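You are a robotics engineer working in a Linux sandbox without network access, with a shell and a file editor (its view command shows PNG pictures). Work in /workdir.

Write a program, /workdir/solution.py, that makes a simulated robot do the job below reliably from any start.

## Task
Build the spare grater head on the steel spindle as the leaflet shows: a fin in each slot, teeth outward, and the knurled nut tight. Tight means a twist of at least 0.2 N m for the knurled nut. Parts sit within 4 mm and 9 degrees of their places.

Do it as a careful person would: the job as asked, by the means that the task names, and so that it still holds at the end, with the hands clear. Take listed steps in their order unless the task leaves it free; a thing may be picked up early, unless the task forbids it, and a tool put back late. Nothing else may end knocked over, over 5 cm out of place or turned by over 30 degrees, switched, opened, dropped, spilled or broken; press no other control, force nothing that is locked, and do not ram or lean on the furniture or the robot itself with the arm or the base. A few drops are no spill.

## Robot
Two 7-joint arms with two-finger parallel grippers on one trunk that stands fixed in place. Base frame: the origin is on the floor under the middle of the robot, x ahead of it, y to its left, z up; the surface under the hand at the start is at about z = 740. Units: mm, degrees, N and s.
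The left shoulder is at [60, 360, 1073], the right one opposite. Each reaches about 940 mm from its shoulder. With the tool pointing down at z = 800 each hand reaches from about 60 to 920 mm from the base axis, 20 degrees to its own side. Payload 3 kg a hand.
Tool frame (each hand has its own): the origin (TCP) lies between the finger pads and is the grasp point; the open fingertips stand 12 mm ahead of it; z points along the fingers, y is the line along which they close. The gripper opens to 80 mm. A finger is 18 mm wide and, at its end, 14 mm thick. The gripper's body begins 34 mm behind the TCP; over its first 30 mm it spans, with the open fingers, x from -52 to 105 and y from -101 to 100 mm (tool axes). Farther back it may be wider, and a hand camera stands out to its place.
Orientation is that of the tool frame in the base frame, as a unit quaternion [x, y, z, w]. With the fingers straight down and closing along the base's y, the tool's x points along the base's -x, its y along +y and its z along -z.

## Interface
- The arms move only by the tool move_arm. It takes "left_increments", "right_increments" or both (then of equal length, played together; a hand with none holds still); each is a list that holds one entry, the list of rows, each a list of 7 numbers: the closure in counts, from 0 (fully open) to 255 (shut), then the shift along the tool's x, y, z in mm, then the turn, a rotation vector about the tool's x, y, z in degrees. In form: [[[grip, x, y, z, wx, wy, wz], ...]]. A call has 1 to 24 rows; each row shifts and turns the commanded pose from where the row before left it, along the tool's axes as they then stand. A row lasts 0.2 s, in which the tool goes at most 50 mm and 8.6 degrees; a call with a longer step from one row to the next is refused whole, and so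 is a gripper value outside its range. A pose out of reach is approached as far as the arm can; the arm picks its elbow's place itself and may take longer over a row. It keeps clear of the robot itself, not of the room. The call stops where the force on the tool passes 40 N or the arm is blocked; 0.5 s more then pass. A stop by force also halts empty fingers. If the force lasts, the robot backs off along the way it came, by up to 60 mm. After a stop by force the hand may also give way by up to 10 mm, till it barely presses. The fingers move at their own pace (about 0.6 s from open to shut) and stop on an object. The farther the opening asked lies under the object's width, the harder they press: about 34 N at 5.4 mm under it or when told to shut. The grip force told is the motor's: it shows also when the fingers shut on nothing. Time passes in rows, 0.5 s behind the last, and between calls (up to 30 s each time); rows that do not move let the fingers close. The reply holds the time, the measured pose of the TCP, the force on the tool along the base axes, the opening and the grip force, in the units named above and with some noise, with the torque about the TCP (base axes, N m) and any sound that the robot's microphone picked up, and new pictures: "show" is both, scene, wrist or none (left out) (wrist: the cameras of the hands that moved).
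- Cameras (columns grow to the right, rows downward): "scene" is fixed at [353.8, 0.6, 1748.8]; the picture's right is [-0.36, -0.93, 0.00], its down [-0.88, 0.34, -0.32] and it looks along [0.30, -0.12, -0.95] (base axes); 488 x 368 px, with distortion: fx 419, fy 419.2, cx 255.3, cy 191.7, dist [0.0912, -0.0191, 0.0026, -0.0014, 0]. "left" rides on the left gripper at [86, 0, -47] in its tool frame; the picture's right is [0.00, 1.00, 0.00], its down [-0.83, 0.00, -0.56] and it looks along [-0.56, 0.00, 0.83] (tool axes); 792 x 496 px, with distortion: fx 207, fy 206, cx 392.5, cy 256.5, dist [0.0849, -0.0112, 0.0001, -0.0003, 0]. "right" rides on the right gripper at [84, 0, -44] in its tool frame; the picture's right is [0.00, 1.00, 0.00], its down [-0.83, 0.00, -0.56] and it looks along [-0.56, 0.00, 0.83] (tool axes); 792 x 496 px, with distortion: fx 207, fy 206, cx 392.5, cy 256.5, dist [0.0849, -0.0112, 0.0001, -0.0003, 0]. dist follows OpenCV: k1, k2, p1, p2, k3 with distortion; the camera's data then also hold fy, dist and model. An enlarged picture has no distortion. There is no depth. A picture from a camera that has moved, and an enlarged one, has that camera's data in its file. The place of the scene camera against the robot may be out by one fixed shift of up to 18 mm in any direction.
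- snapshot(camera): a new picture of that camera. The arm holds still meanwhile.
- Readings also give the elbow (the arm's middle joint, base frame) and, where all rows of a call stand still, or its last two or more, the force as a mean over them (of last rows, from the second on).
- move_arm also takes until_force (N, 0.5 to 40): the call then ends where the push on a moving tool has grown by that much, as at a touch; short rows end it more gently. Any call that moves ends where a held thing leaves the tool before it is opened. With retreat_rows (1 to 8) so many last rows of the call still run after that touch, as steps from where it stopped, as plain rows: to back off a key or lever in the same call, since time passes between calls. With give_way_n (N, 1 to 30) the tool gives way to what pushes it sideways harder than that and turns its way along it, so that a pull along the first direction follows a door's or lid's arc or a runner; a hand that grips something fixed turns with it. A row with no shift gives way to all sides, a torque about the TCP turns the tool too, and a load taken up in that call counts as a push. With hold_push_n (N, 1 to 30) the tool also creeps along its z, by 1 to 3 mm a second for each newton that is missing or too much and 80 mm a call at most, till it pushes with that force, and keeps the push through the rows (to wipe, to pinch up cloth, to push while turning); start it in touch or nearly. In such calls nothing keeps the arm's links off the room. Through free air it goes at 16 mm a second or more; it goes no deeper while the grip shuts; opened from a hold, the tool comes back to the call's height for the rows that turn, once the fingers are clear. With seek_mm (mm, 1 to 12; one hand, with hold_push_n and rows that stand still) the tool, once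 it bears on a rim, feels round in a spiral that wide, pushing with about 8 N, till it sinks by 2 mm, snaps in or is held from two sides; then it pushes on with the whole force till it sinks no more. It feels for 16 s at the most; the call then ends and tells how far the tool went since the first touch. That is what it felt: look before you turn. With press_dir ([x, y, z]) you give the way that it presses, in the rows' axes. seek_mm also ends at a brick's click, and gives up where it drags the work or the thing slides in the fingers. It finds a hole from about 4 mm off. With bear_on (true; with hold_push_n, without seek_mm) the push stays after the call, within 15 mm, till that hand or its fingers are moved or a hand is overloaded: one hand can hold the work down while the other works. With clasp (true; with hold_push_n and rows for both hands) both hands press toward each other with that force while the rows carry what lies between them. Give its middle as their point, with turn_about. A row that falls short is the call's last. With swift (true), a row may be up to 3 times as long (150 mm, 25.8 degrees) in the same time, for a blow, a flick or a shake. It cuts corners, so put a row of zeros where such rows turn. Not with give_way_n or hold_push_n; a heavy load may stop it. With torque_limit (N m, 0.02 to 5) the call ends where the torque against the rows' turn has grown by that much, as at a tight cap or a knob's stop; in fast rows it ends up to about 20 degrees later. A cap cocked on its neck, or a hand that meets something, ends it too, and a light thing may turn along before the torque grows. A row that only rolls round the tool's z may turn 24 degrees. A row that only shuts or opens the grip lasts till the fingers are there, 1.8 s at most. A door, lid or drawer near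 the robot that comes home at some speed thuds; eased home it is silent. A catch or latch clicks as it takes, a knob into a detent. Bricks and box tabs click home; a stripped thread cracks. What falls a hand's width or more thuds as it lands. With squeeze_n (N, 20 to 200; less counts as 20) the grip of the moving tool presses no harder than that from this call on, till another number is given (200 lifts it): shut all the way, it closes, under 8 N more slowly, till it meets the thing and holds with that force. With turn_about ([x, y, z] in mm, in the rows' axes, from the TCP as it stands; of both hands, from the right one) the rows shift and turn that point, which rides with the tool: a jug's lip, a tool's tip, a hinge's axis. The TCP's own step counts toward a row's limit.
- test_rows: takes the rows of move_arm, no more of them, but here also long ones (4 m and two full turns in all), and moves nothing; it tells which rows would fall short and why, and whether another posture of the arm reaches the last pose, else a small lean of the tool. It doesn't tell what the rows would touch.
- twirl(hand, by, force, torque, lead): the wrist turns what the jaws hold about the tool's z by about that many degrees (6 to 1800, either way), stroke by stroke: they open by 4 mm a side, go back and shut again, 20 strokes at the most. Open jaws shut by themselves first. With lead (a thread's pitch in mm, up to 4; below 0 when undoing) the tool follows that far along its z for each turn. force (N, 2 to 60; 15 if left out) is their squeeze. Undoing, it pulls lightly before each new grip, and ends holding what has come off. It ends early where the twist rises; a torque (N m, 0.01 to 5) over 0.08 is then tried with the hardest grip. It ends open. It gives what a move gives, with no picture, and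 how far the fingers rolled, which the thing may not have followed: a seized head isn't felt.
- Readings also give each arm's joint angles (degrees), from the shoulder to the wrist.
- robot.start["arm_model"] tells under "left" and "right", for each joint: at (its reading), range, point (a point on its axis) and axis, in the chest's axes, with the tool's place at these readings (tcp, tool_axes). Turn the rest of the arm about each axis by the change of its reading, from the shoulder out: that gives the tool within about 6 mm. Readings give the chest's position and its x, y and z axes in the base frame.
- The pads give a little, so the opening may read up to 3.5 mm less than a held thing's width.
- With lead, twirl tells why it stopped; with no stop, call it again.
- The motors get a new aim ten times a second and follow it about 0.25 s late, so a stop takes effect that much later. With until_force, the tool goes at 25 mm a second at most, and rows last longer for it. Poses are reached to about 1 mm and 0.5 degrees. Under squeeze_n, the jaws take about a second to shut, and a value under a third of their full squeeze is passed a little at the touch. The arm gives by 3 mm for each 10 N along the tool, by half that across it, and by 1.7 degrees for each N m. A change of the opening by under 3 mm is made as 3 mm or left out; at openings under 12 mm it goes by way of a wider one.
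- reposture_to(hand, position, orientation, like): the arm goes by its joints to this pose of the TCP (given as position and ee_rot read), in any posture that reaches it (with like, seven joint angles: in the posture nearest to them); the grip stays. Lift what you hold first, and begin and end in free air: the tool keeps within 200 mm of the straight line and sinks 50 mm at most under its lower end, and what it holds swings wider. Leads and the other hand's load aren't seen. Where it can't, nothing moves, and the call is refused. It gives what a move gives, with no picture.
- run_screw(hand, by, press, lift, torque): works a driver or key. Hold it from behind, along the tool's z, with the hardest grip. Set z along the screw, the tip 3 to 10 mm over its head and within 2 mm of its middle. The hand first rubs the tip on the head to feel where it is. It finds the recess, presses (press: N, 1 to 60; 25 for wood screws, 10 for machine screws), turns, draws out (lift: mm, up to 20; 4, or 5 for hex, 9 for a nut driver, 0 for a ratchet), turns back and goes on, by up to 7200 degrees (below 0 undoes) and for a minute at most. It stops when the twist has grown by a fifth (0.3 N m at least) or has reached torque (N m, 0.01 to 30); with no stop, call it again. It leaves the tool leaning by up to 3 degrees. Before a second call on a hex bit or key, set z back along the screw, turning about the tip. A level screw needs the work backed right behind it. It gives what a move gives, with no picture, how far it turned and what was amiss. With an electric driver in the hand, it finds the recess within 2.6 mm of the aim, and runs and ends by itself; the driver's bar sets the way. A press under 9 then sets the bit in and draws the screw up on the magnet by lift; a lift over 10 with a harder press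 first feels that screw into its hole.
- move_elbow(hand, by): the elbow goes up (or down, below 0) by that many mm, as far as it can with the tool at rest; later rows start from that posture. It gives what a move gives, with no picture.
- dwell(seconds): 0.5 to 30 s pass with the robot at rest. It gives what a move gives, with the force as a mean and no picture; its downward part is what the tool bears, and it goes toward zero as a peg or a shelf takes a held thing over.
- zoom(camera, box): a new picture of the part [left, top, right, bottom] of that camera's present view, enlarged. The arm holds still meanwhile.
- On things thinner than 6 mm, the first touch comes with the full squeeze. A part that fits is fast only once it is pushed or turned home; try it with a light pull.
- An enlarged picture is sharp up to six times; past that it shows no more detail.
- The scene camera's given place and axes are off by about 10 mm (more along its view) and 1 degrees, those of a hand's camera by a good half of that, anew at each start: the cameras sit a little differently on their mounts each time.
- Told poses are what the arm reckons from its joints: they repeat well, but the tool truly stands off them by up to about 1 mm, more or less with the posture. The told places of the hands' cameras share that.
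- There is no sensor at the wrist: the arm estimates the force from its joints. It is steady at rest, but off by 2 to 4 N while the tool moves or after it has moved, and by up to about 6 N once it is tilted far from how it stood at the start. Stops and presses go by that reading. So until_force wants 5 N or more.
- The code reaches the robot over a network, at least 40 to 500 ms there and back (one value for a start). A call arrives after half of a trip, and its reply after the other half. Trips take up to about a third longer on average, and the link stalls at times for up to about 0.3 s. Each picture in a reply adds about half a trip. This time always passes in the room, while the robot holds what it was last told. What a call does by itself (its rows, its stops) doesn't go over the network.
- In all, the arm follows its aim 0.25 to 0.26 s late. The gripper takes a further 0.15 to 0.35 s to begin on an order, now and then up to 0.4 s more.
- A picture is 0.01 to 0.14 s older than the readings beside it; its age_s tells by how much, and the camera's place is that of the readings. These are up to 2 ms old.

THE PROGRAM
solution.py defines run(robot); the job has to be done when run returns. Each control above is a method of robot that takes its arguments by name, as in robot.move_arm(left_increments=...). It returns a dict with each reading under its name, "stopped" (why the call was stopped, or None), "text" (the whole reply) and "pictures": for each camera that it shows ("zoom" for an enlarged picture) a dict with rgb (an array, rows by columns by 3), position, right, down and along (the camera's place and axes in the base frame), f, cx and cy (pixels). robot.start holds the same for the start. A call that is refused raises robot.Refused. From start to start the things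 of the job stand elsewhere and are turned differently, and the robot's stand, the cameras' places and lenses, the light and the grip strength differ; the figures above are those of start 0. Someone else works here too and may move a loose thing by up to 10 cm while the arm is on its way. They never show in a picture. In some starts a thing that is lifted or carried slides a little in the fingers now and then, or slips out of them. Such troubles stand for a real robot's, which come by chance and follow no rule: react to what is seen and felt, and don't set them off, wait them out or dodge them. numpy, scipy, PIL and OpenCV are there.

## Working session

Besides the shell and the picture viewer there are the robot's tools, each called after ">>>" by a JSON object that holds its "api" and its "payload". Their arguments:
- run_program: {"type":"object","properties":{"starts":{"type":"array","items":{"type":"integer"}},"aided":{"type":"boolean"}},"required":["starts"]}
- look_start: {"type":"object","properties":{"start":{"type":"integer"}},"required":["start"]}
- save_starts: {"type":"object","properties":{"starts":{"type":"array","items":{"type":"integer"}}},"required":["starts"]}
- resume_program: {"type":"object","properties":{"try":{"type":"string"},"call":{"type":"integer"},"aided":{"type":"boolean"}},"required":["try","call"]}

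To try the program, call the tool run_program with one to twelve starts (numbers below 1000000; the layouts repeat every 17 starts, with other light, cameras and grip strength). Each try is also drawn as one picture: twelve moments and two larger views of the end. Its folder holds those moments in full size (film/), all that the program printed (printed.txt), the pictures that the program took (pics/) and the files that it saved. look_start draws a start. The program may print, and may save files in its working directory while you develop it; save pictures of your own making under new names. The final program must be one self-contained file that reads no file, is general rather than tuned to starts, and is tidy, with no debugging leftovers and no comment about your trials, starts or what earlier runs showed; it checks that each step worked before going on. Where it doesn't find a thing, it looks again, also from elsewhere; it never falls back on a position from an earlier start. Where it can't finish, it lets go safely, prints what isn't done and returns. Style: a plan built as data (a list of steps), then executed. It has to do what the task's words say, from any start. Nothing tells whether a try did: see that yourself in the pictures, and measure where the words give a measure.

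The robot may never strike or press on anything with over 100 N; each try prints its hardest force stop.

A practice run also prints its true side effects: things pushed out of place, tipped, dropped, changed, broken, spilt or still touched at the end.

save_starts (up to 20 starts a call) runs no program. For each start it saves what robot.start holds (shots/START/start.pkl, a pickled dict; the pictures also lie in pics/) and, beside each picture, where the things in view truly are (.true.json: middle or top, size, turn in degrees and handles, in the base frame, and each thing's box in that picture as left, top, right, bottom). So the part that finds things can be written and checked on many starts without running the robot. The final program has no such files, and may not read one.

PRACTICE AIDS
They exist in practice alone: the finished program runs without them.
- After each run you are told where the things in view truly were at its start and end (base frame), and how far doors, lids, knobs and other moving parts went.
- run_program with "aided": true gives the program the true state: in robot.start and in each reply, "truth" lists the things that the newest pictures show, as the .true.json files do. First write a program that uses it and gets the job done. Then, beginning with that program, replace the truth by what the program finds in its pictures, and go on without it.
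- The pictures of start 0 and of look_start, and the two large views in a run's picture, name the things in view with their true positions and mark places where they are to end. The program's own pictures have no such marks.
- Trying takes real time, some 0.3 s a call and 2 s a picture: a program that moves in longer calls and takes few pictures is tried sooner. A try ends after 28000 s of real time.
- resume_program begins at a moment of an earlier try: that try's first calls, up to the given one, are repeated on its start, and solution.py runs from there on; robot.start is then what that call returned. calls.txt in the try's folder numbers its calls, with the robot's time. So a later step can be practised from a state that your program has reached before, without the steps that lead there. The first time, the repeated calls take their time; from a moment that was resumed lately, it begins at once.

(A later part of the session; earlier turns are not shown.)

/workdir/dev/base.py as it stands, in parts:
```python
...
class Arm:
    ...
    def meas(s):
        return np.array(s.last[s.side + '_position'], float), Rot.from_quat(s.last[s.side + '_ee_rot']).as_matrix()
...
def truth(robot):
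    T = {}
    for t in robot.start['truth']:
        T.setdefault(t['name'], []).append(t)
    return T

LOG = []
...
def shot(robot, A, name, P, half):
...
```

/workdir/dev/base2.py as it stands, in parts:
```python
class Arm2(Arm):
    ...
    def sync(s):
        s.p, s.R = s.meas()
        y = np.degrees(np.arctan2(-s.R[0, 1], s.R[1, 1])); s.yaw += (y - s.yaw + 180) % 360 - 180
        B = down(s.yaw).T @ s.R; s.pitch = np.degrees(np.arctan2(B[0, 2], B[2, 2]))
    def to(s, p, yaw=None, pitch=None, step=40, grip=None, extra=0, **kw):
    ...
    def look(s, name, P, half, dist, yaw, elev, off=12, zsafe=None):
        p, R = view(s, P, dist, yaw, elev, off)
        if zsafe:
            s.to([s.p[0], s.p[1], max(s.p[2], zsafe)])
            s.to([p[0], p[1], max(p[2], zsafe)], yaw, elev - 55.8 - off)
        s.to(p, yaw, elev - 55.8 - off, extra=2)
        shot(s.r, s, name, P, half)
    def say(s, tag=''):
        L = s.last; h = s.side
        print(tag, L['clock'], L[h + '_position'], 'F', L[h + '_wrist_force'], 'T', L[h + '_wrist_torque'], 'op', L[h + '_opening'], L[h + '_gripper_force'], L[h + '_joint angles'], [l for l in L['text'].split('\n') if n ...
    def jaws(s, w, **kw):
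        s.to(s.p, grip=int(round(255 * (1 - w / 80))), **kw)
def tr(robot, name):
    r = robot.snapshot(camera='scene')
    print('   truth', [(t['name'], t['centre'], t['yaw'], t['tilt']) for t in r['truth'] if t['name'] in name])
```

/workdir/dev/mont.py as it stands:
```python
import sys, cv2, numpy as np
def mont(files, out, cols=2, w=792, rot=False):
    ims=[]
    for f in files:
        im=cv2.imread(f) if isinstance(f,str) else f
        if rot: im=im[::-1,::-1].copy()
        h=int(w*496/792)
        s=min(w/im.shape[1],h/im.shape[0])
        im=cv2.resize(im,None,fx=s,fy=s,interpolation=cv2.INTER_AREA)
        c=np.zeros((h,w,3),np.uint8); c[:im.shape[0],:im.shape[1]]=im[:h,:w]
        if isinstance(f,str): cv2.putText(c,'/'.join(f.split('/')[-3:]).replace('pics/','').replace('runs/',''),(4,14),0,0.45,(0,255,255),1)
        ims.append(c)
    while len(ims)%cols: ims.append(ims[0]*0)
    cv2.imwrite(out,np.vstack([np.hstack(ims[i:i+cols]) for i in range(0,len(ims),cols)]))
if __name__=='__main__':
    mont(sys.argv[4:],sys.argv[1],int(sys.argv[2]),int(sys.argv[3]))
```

View /workdir/tmp/a.png

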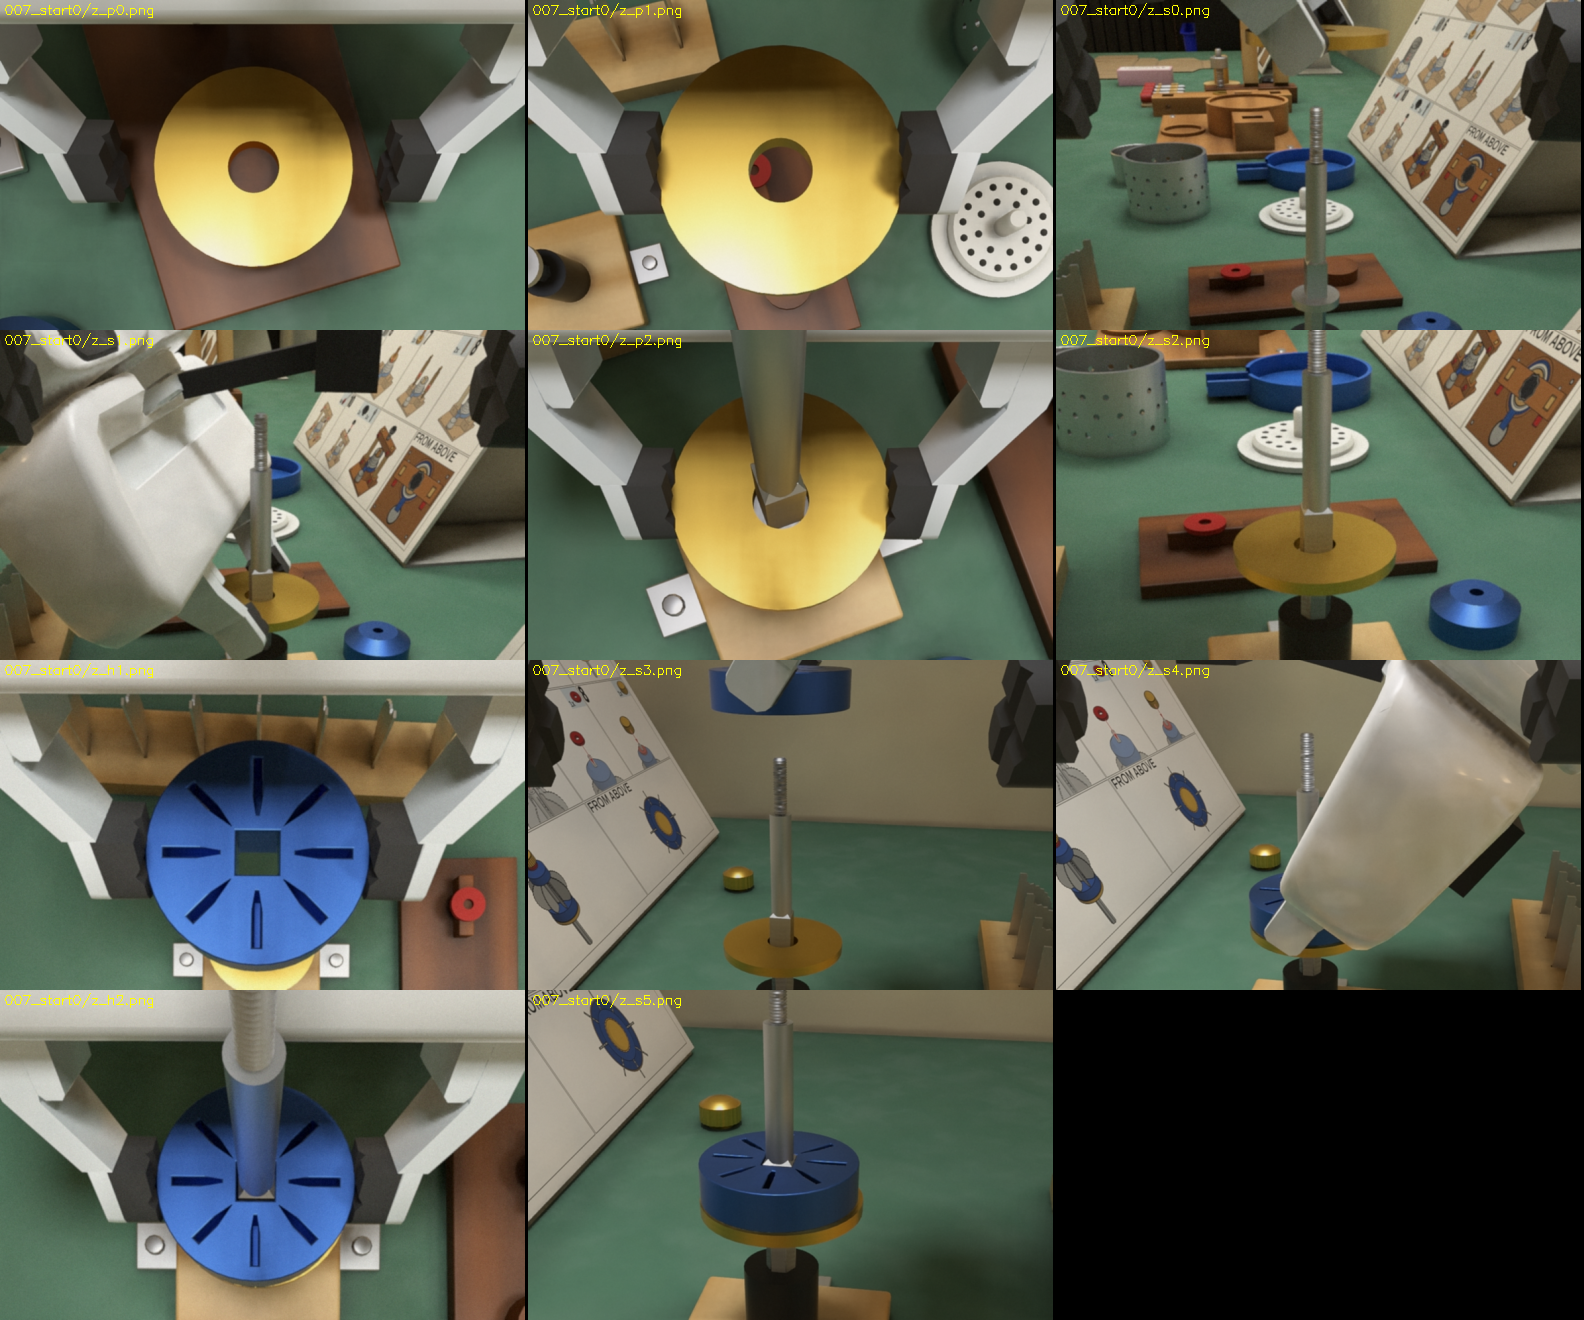

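```bash
cd /workdir; tail -4 runs/007_start0/calls.txt; cat >> dev/base2.py <<'EOF'

def campose(robot, A):
    p, R = A.meas()
    return dict(position=p + R @ [85, 0, -46.], right=R @ [0, 1., 0], down=R @ [-.827, 0, -.562], along=R @ [-.562, 0, .827], f=207, fy=206, cx=392.5, cy=256.5, dist=[0.0849, -0.0112, 0.0001, -0.0003, 0])
EOF
cat dev/base.py dev/base2.py > solution.py; cat >> solution.py <<'EOF'

def run(robot):
    A = Arm2(robot, 'right', 180); B = Arm2(robot, 'left', -80)
    S = np.array([735.3, -45, 0.])
    e = np.array([np.cos(np.radians(178)), np.sin(np.radians(178)), 0]); F = [np.array([585.2, -199, 0]) + k * 38 * np.array([e[1], -e[0], 0]) for k in range(8)]
    A.to([A.p[0], A.p[1], 960])
    B.to([600, 250, 1020], -80, 0)
    for k, yaw in enumerate([0, 90, 180, -80, 45]):
        if yaw == -80: continue
        G = F[k] + 7 * e
        A.to([G[0], G[1], 950], -2, 0, grip=210); A.to(G + [0, 0, 830]); A.to(G + [0, 0, 784], step=10, until_force=8); A.say('at fin')
        if k == 0: shot(robot, A, 'f0', A.p + [0, 0, -10], 32)
        A.jaws(0); A.say('shut')
        A.to(G + [0, 0, 810], step=10); A.to(G + [0, 0, 950]); A.say('up')
        if k == 0:
            shot(robot, A, 'f1', A.p + [0, 0, -15], 32)
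        d = -np.array([np.cos(np.radians(yaw)), np.sin(np.radians(yaw)), 0])
        A.to(S + 30 * d + [0, 0, 950], yaw)
        if k == 0:
            B.look('f2', A.p + [0, 0, -10], 35, 230, -90, 5, -22)
            B.to(B.p + [0, 60, 0]); B.look('f2b', S + [0, 0, 850], 35, 260, -90, 15, -22)
        A.to(S + 30 * d + [0, 0, 869], step=15, extra=2); A.say('over')
        shot(robot, A, f'f3_{k}', S + 17 * d + [0, 0, 835], 22)
        if k == 0: shot(robot, B, 'f4', S + 17 * d + [0, 0, 850], 40); 
        A.to(S + 30 * d + [0, 0, 856.3], step=2, until_force=6); A.say('in')
        A.jaws(6); A.say('open')
        shot(robot, A, f'f5_{k}', S + 17 * d + [0, 0, 845], 35)
        if k == 0: shot(robot, B, 'f6', S + 17 * d + [0, 0, 850], 40); B.to([520, 330, 1020], -80, 0)
        A.to(A.p + [0, 0, 30], step=8); A.to([A.p[0], A.p[1], 950])
        tr(robot, 'toothed fin')
    pickle.dump(LOG, open('log.pkl', 'wb'))
EOF
```

```text
40 68.8 s move_arm
41 70.5 s move_arm
42 70.7 s zoom
43 71.1 s snapshot
```

>>> {"api": "resume_program", "payload": {"try": "007_start0", "call": 41, "aided": true}}

```text
start 0: the program ran to its end; ended at 182 s after 72 calls; force stops 0; side effects: none; picture: runs/008_start0/film.png
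truly, at the start (base frame, mm): brass back plate middle [775.0, 92.0, 760.0], turned 1.0 degrees; slotted hub middle [469.0, -91.0, 747.0], turned -175.0 degrees; toothed fin middle [596.0, 67.0, 772.0], turned 178.0 degrees; toothed fin middle [595.0, 29.0, 772.0], turned 178.0 degrees; toothed fin middle [593.0, -9.0, 772.0], turned 178.0 degrees; toothed fin middle [591.0, -47.0, 772.0], turned 178.0 degrees; toothed fin middle [590.0, -85.0, 772.0], turned 178.0 degrees; toothed fin middle [588.0, -123.0, 772.0], turned 178.0 degrees; toothed fin middle [587.0, -161.0, 772.0], turned 178.0 degrees; toothed fin middle [585.0, -199.0, 772.0], turned 178.0 degrees; nose cap middle [817.0, 2.0, 749.0], turned -125.0 degrees; fibre washer middle [700.0, 91.0, 759.0], turned 1.0 degrees; knurled nut middle [821.0, -291.0, 750.0], turned -31.0 degrees; steel spindle middle [735.0, -45.0, 825.0], turned -90.0 degrees; fin holder middle [597.0, -66.0, 747.0], turned -92.0 degrees; perforated sleeve middle [645.0, 285.0, 769.0], turned 0.0 degrees
truly, at the end (base frame, mm): brass back plate middle [735.0, -45.0, 810.0], turned -4.0 degrees; slotted hub middle [735.0, -45.0, 819.0], turned 180.0 degrees; toothed fin middle [596.0, 68.0, 772.0], turned 178.0 degrees; toothed fin middle [594.0, 30.0, 772.0], turned 178.0 degrees; toothed fin middle [593.0, -8.0, 772.0], turned 178.0 degrees; toothed fin middle [633.0, -118.0, 741.0], turned 174.0 degrees; toothed fin middle [590.0, -84.0, 772.0], turned 178.0 degrees; toothed fin middle [757.0, -45.0, 844.0], turned 0.0 degrees; toothed fin middle [736.0, -67.0, 844.0], turned -90.0 degrees; toothed fin middle [710.0, -43.0, 844.0], turned 179.0 degrees; nose cap middle [817.0, 2.0, 749.0], turned -125.0 degrees; fibre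 washer middle [700.0, 91.0, 759.0], turned 1.0 degrees; knurled nut middle [821.0, -291.0, 750.0], turned -31.0 degrees; steel spindle middle [735.0, -45.0, 825.0], turned -90.0 degrees; fin holder middle [597.0, -65.0, 747.0], turned -92.0 degrees; washer rest middle [740.0, 91.0, 749.0], turned -89.0 degrees
7.0, 29.9] []
up 142.7 [580.5, -122.4, 951.0] F [-0.4, -0.2, -1.3] T [0.2, -0.17, -0.1] op 1.4 34.3 [19.3, 12.6, 5.4, 121.1, -1.8, 46.3, 28.0] []
over 150.3 [765.1, -44.6, 869.2] F [0.4, 0.0, -0.3] T [0.08, -0.16, -0.09] op 1.4 34.1 [8.2, 58.9, 27.0, 61.7, -25.5, 64.9, -145.6] []
in 152.8 [765.3, -44.5, 857.5] F [-0.4, 0.2, -0.2] T [0.08, -0.14, -0.2] op 1.4 33.3 [8.3, 60.0, 26.7, 61.5, -25.7, 64.0, -145.6] []
open 154.4 [765.4, -44.6, 857.5] F [-0.6, 0.2, -0.6] T [0.11, -0.13, -0.2] op 6.8 0.1 [8.3, 60.0, 26.7, 61.5, -25.7, 64.0, -145.6] []
   truth [('toothed fin', [596.0, 67.0, 772.0], 178.0, 0), ('toothed fin', [595.0, 29.0, 772.0], 178.0, 0), ('toothed fin', [593.0, -9.0, 772.0], 178.0, 0), ('toothed fin', [591.0, -46.0, 772.0], 178.0, 0), ('toothed fin', [590.0, -84.0, 772.0], 178.0, 0), ('toothed fin', [757.0, -45.0, 844.0], 0.0, 0), ('toothed fin', [735.0, -67.0, 844.0], -90.0, 0), ('toothed fin', [712.0, -46.0, 844.0], 180.0, 4)]
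at fin 166.8 [582.7, -45.7, 785.0] F [-0.1, 0.9, -0.3] T [0.0, -0.04, 0.03] op 14.0 0.0 [27.2, 36.5, 3.7, 112.5, -4.2, 31.4, 35.8] []
shut 168.1 [582.7, -45.9, 785.0] F [0.0, 0.5, -0.1] T [0.01, -0.04, 0.02] op 1.4 34.4 [27.2, 36.4, 3.7, 112.5, -4.3, 31.4, 35.8] []
up 170.8 [583.3, -46.2, 951.1] F [-0.8, -0.3, -0.6] T [0.08, -0.06, 0.0] op 1.4 34.2 [26.1, 18.4, 5.2, 112.4, -2.2, 49.5, 34.4] []
over 175.0 [713.3, -65.4, 870.0] F [0.2, -0.2, 0.2] T [0.06, -0.1, -0.14] op 1.4 33.9 [17.0, 43.3, 9.2, 85.0, -7.9, 52.5, -16.1] []
  stopped: stopped in row 5 (right hand): the force on the tool changed by as much as was asked; the commanded pose now lies on the row's line, as far along as the tool got
in 177.0 [714.1, -65.1, 867.5] F [-0.3, 0.2, 0.0] T [0.0, -0.09, -0.15] op 1.4 34.0 [17.0, 43.7, 9.2, 84.7, -7.9, 52.4, -16.1] ["stopped in row 5 (right hand): the force on the tool changed by as much as was asked; the commanded pose now lies on the row's line, as far along as the tool got"]
open 178.6 [713.8, -66.1, 867.6] F [-0.3, 0.0, -0.1] T [0.09, 0.06, -0.15] op 6.8 0.0 [16.9, 43.6, 9.2, 84.9, -8.0, 52.3, -16.6] ['heard: thud']
   truth [('toothed fin', [596.0, 68.0, 772.0], 178.0, 0), ('toothed fin', [594.0, 30.0, 772.0], 178.0, 0), ('toothed fin', [593.0, -8.0, 772.0], 178.0, 0), ('toothed fin', [633.0, -118.0, 741.0], 174.0, 90), ('toothed fin', [590.0, -84.0, 772.0], 178.0, 0), ('toothed fin', [757.0, -45.0, 844.0], 0.0, 0), ('toothed fin', [736.0, -67.0, 844.0], -90.0, 3), ('toothed fin', [710.0, -43.0, 844.0], 179.0, 5)]
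```

```bash
cd /workdir; R=runs/008_start0; head -16 $R/printed.txt | cut -c1-220; python3 dev/mont.py tmp/a.png 3 528 $R/z_{f0,f1,f2,f3_0,f4,f5_0,f6,f3_1,f5_1,f3_2,f3_4,f5_4}.png
```

```text
at fin 83.8 [577.9, -198.2, 784.1] F [0.3, -0.4, 0.8] T [0.2, 0.04, 0.0] op 14.0 0.0 [15.0, 28.9, 2.1, 127.4, -2.5, 23.7, 21.2] []
shut 85.4 [577.9, -198.3, 784.2] F [0.3, -0.5, 0.9] T [0.22, 0.05, 0.0] op 1.4 34.3 [15.0, 28.9, 2.1, 127.4, -2.5, 23.7, 21.2] []
up 88.3 [577.6, -198.4, 951.1] F [-0.9, -1.2, -1.8] T [0.15, -0.2, -0.11] op 1.4 34.1 [14.1, 8.1, 3.3, 127.5, -0.6, 44.4, 19.9] []
over 99.1 [705.0, -44.4, 869.3] F [-0.2, -0.5, -0.7] T [0.11, -0.1, -0.16] op 1.4 34.1 [22.1, 43.3, 5.1, 84.7, -4.4, 52.2, 28.8] []
in 101.8 [705.2, -44.3, 856.8] F [0.0, -1.2, 1.0] T [0.24, -0.02, -0.09] op 1.4 33.8 [22.2, 44.5, 5.0, 84.6, -4.5, 51.1, 28.8] []
open 103.2 [705.1, -44.3, 856.7] F [0.4, -1.0, -0.1] T [0.23, -0.02, -0.09] op 6.8 0.0 [22.2, 44.5, 5.0, 84.6, -4.5, 51.1, 28.8] []
   truth [('toothed fin', [596.0, 67.0, 772.0], 178.0, 0), ('toothed fin', [595.0, 29.0, 772.0], 178.0, 0), ('toothed fin', [593.0, -9.0, 772.0], 178.0, 0), ('toothed fin', [591.0, -46.0, 772.0], 178.0, 0), ('toothed fin
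at fin 115.1 [579.3, -159.9, 784.1] F [0.0, -0.3, -0.4] T [0.11, -0.13, 0.07] op 14.0 0.1 [17.5, 30.4, 3.2, 124.4, -3.8, 25.4, 25.9] []
shut 116.4 [579.3, -159.9, 784.3] F [0.1, -0.4, -0.3] T [0.11, -0.12, 0.07] op 1.4 34.3 [17.5, 30.4, 3.2, 124.4, -3.8, 25.4, 25.9] []
up 119.2 [579.3, -160.4, 950.8] F [-0.7, -0.4, -2.1] T [0.09, -0.13, -0.04] op 1.4 34.1 [16.3, 10.3, 4.8, 124.4, -1.2, 45.5, 24.1] []
over 124.6 [735.4, -74.5, 869.6] F [-0.2, 0.3, 0.2] T [-0.04, 0.01, 0.02] op 1.4 33.6 [11.5, 47.2, 15.3, 79.4, -13.9, 55.2, -59.6] []
in 127.0 [734.8, -74.7, 857.2] F [0.3, -0.4, 0.3] T [0.11, -0.08, 0.11] op 1.4 34.2 [11.7, 48.2, 15.1, 79.5, -14.2, 54.0, -59.5] []
open 128.4 [734.6, -74.5, 857.3] F [0.3, -0.2, -1.7] T [0.1, -0.07, 0.04] op 6.8 0.0 [11.5, 48.3, 15.3, 79.2, -14.0, 54.4, -60.0] []
   truth [('toothed fin', [596.0, 67.0, 772.0], 178.0, 0), ('toothed fin', [595.0, 29.0, 772.0], 178.0, 0), ('toothed fin', [593.0, -9.0, 772.0], 178.0, 0), ('toothed fin', [591.0, -46.0, 772.0], 178.0, 0), ('toothed fin
at fin 138.6 [581.0, -121.8, 784.9] F [-0.5, -0.2, 0.3] T [0.1, -0.16, -0.09] op 14.0 0.1 [20.6, 32.1, 3.7, 121.1, -4.5, 27.0, 29.9] []
shut 139.9 [580.9, -121.8, 784.8] F [-0.5, -0.4, 0.2] T [0.09, -0.16, -0.09] op 1.4 34.0 [20.6, 32.1, 3.7, 121.1, -4.5, 27.0, 29.9] []
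```

View /workdir/tmp/a.png

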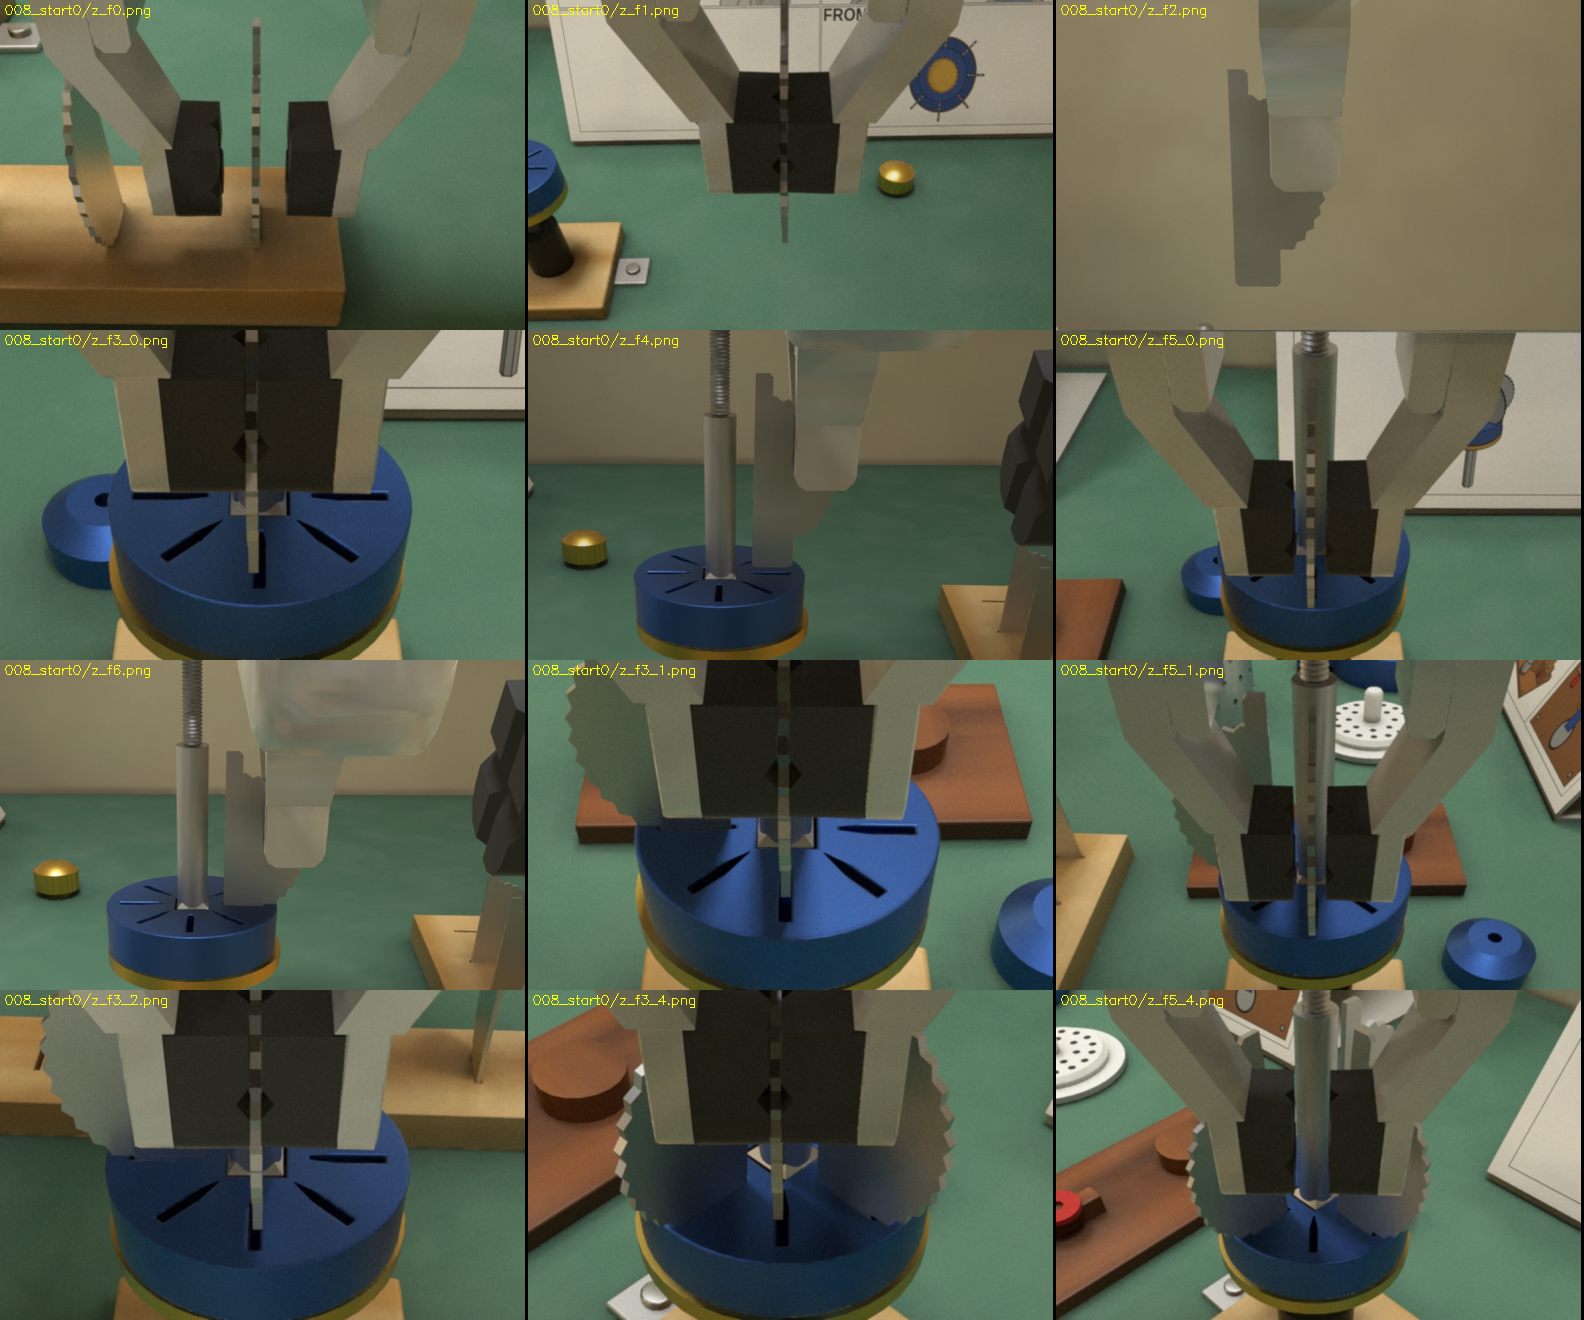

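```bash
cd /workdir; cat dev/base.py dev/base2.py > solution.py; cat >> solution.py <<'EOF'

def run(robot):
    T = truth(robot)
    A = Arm2(robot, 'right'); B = Arm2(robot, 'left')
    S = np.array([635, -95, 0.])
    B.to([450, 300, 1050], -90, 0)
    A.to([450, -200, 1000])
    for tgt in (255, 240, 255, 243, 255, 230):
        A.grip = tgt; o = []
        for k in range(4):
            A.to(A.p + [0, 0, 1 if k % 2 else -1]); o.append((A.last['clock'], A.last['right_opening']))
        print(tgt, o)
    def fetch(name, z, w):
        C = np.array(T[name][0]['centre']); C[2] = z
        A.to([C[0], C[1], 950], 0, 0, grip=int(255 * (1 - w / 80))); A.to(C + [0, 0, 40]); A.to(C, step=10, until_force=8)
        shot(robot, A, name[:4] + 'A', A.p + [0, 0, -5], 25)
        A.jaws(0); A.say(name)
        A.to(C + [0, 0, 20], step=10); A.to([C[0], C[1], 1000])
        shot(robot, A, name[:4] + 'B', A.p + [0, 0, -5], 25)
    def under(name, h):
        A.to([520, -60, 1080], 0, 0)
        B.look(name + 'side', A.p + [0, 0, -5], h, 260, -90, 10, -22)
        A.to([520, -60, 1080], -90, -70)
        shot(robot, B, name + 'under', A.p, h)
        A.to([520, -60, 1080], -90, -45)
        shot(robot, B, name + 'under2', A.p, h)
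        A.to([520, -60, 1080], 0, 0)
    fetch('nose cap', 754, 60)
    under('cap', 25)
    B.look('s0', S + [0, 0, 880], 30, 260, -80, 15, -22)
    A.to(S + [0, 0, 925]); A.to(S + [0, 0, 870], step=3, until_force=6); A.say('cap down')
    shot(robot, B, 's1', S + [0, 0, 880], 30)
    A.jaws(55); A.to(A.p + [0, 0, 80]); tr(robot, 'nose cap')
    B.to([450, 400, 1050], -90, 0)
    fetch('fibre washer', 768, 40)
    B.look('s2', S + [0, 0, 880], 30, 260, -80, 15, -22)
    A.to(S + [0, 0, 925]); A.to(S + [0, 0, 890], step=3, until_force=6); A.say('washer down')
    shot(robot, B, 's3', S + [0, 0, 885], 30)
    A.jaws(35); A.to(A.p + [0, 0, 80]); tr(robot, 'fibre washer')
    B.to([450, 300, 1050], -90, 0)
    fetch('knurled nut', 754, 50)
    under('nut', 18)
    B.look('s4', S + [0, 0, 880], 30, 260, -80, 15, -22)
    A.to(S + [0, 0, 925]); A.to(S + [0, 0, 900], step=2, until_force=6); A.say('nut down')
    shot(robot, B, 's5', S + [0, 0, 895], 30)
    for k in range(8):
        A.last = robot.twirl(hand='right', by=(360 if k == 0 else 1800), lead=1.0, torque=0.3, force=15); A.sync(); A.say('twirl')
        shot(robot, B, f's6_{k}', S + [0, 0, 895], 30); tr(robot, 'knurled nut')
        if A.last['stopped']: break
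    pickle.dump(LOG, open('log.pkl', 'wb'))
EOF
```

```text
(no output)
```

>>> {"api": "run_program", "payload": {"starts": [1], "aided": true}}

```text
start 1: the program ran to its end; ended at 158 s after 95 calls; force stops 2, the hardest at 71 N; side effects: none; picture: runs/009_start1/film.png
truly, at the start (base frame, mm): brass back plate middle [606.0, 74.0, 760.0], turned 10.0 degrees; slotted hub middle [699.0, -168.0, 747.0], turned 116.0 degrees; toothed fin middle [528.0, -59.0, 772.0], turned 178.0 degrees; toothed fin middle [527.0, -97.0, 772.0], turned 178.0 degrees; toothed fin middle [526.0, -135.0, 772.0], turned 178.0 degrees; toothed fin middle [525.0, -173.0, 772.0], turned 178.0 degrees; toothed fin middle [524.0, -211.0, 772.0], turned 178.0 degrees; toothed fin middle [523.0, -249.0, 772.0], turned 178.0 degrees; toothed fin middle [522.0, -287.0, 772.0], turned 178.0 degrees; toothed fin middle [521.0, -325.0, 772.0], turned 178.0 degrees; nose cap middle [398.0, -33.0, 749.0], turned -46.0 degrees; fibre washer middle [532.0, 61.0, 759.0], turned 10.0 degrees; knurled nut middle [683.0, -246.0, 750.0], turned -114.0 degrees; perforated sleeve middle [545.0, 235.0, 769.0], turned 0.0 degrees; washer rest middle [571.0, 68.0, 749.0], turned -80.0 degrees; steel spindle middle [635.0, -95.0, 825.0], turned -90.0 degrees
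truly, at the end (base frame, mm): brass back plate middle [606.0, 74.0, 760.0], turned 10.0 degrees; slotted hub middle [699.0, -168.0, 747.0], turned 116.0 degrees; toothed fin middle [528.0, -59.0, 772.0], turned 178.0 degrees; toothed fin middle [527.0, -97.0, 772.0], turned 178.0 degrees; toothed fin middle [526.0, -135.0, 772.0], turned 178.0 degrees; toothed fin middle [525.0, -173.0, 772.0], turned 178.0 degrees; toothed fin middle [524.0, -211.0, 772.0], turned 178.0 degrees; toothed fin middle [523.0, -249.0, 772.0], turned 178.0 degrees; toothed fin middle [522.0, -287.0, 772.0], turned 178.0 degrees; toothed fin middle [521.0, -325.0, 772.0], turned 178.0 degrees; nose cap middle [447.0, 111.0, 749.0], turned 36.0 degrees; fibre washer middle [621.0, -141.0, 750.0], turned -27.0 degrees; knurled nut middle [527.0, 1.0, 754.0], turned 19.0 degrees; steel spindle middle [635.0, -95.0, 825.0], turned -90.0 degrees; washer rest middle [571.0, 69.0, 749.0], turned -80.0 degrees; drain disc middle [675.0, 190.0, 755.0], turned 0.0 degrees
9.0], 36.0, 180)]
fibre washer 91.8 [531.8, 61.7, 769.2] F [-2.0, 1.6, -0.3] T [-0.26, -0.21, 0.12] op 20.7 21.5 [27.6, 42.4, 14.3, 106.3, -17.6, 33.3, 52.9] []
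  stopped: stopped in row 9 (right hand): the force on the tool passed its limit at 53 N (the readings are from after the stop) (hand on the other arm); the commanded pose is now the measured one
  short [635. -95. 925.] [ 634.9 -120.6  913.6] [10.3, 24.5, 13.0, 109.9, -6.1, 47.2, 29.7] , 0.0], [0.0001, 0.0, 1.0]]
stops so far: 1, the hardest at 53 N
  stopped: stopped in row 5 (right hand): the force on the tool changed by as much as was asked; the commanded pose now lies on the row's line, as far along as the tool got
washer down 103.5 [634.9, -113.7, 909.8] F [-1.6, 0.8, 1.1] T [-0.06, 0.13, -0.03] op 20.7 21.3 [10.9, 25.2, 13.0, 109.4, -6.4, 46.7, 30.5] ['stops so far: 1, the hardest at 53 N', "stopped in row 5 (right hand): the force on the tool changed by as much as was asked; the commanded pose now lies on the row's line, as far along as the tool got"]
   truth [('fibre washer', [621.0, -141.0, 750.0], -27.0, 31)]
  short [ 450.  300. 1050.] [ 448.6  299.7 1054.2] [76.4, -52.9, -57.9, 144.4, -45.4, 76.6, -43.4] , 0.0001], [0.0003, -0.0001, 1.0]]
stops so far: 1, the hardest at 53 N
knurled nut 116.9 [682.4, -247.8, 753.4] F [-2.6, 1.5, -0.6] T [-0.3, -0.09, -0.03] op 26.5 21.5 [4.3, 43.4, 6.0, 105.7, -8.6, 31.4, 15.9] ['stops so far: 1, the hardest at 53 N']
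  stopped: stopped in row 5 (right hand): the force on the tool passed its limit at 71 N (the readings are from after the stop); the commanded pose is now the measured one
  stopped: stopped in row 2 (right hand): the force on the tool changed by as much as was asked (hand on the other arm); the commanded pose now lies on the row's line, as far along as the tool got
nut down 141.6 [582.0, -3.2, 966.1] F [-2.8, 0.2, 0.2] T [-0.27, -0.04, -0.05] op 26.5 21.2 [-11.4, 28.9, 45.7, 107.2, 1.7, 51.9, -0.4] ['stops so far: 2, the hardest at 71 N', "stopped in row 2 (right hand): the force on the tool changed by as much as was asked (hand on the other arm); the commanded pose now lies on the row's line, as far along as the tool got"]
twirl 156.7 [580.5, -2.8, 963.7] F [-2.2, 0.6, 0.0] T [-0.16, -0.11, 0.03] op 0.0 12.0 [-11.8, 28.7, 45.8, 108.2, 3.6, 50.4, 0.4] ['heard: thud', 'stops so far: 2, the hardest at 71 N', 'fingers rolled: 1.0', 'strokes: 1', 'stopped: the grip shut on nothing']
   truth [('knurled nut', [527.0, 1.0, 754.0], 19.0, 90)]
```

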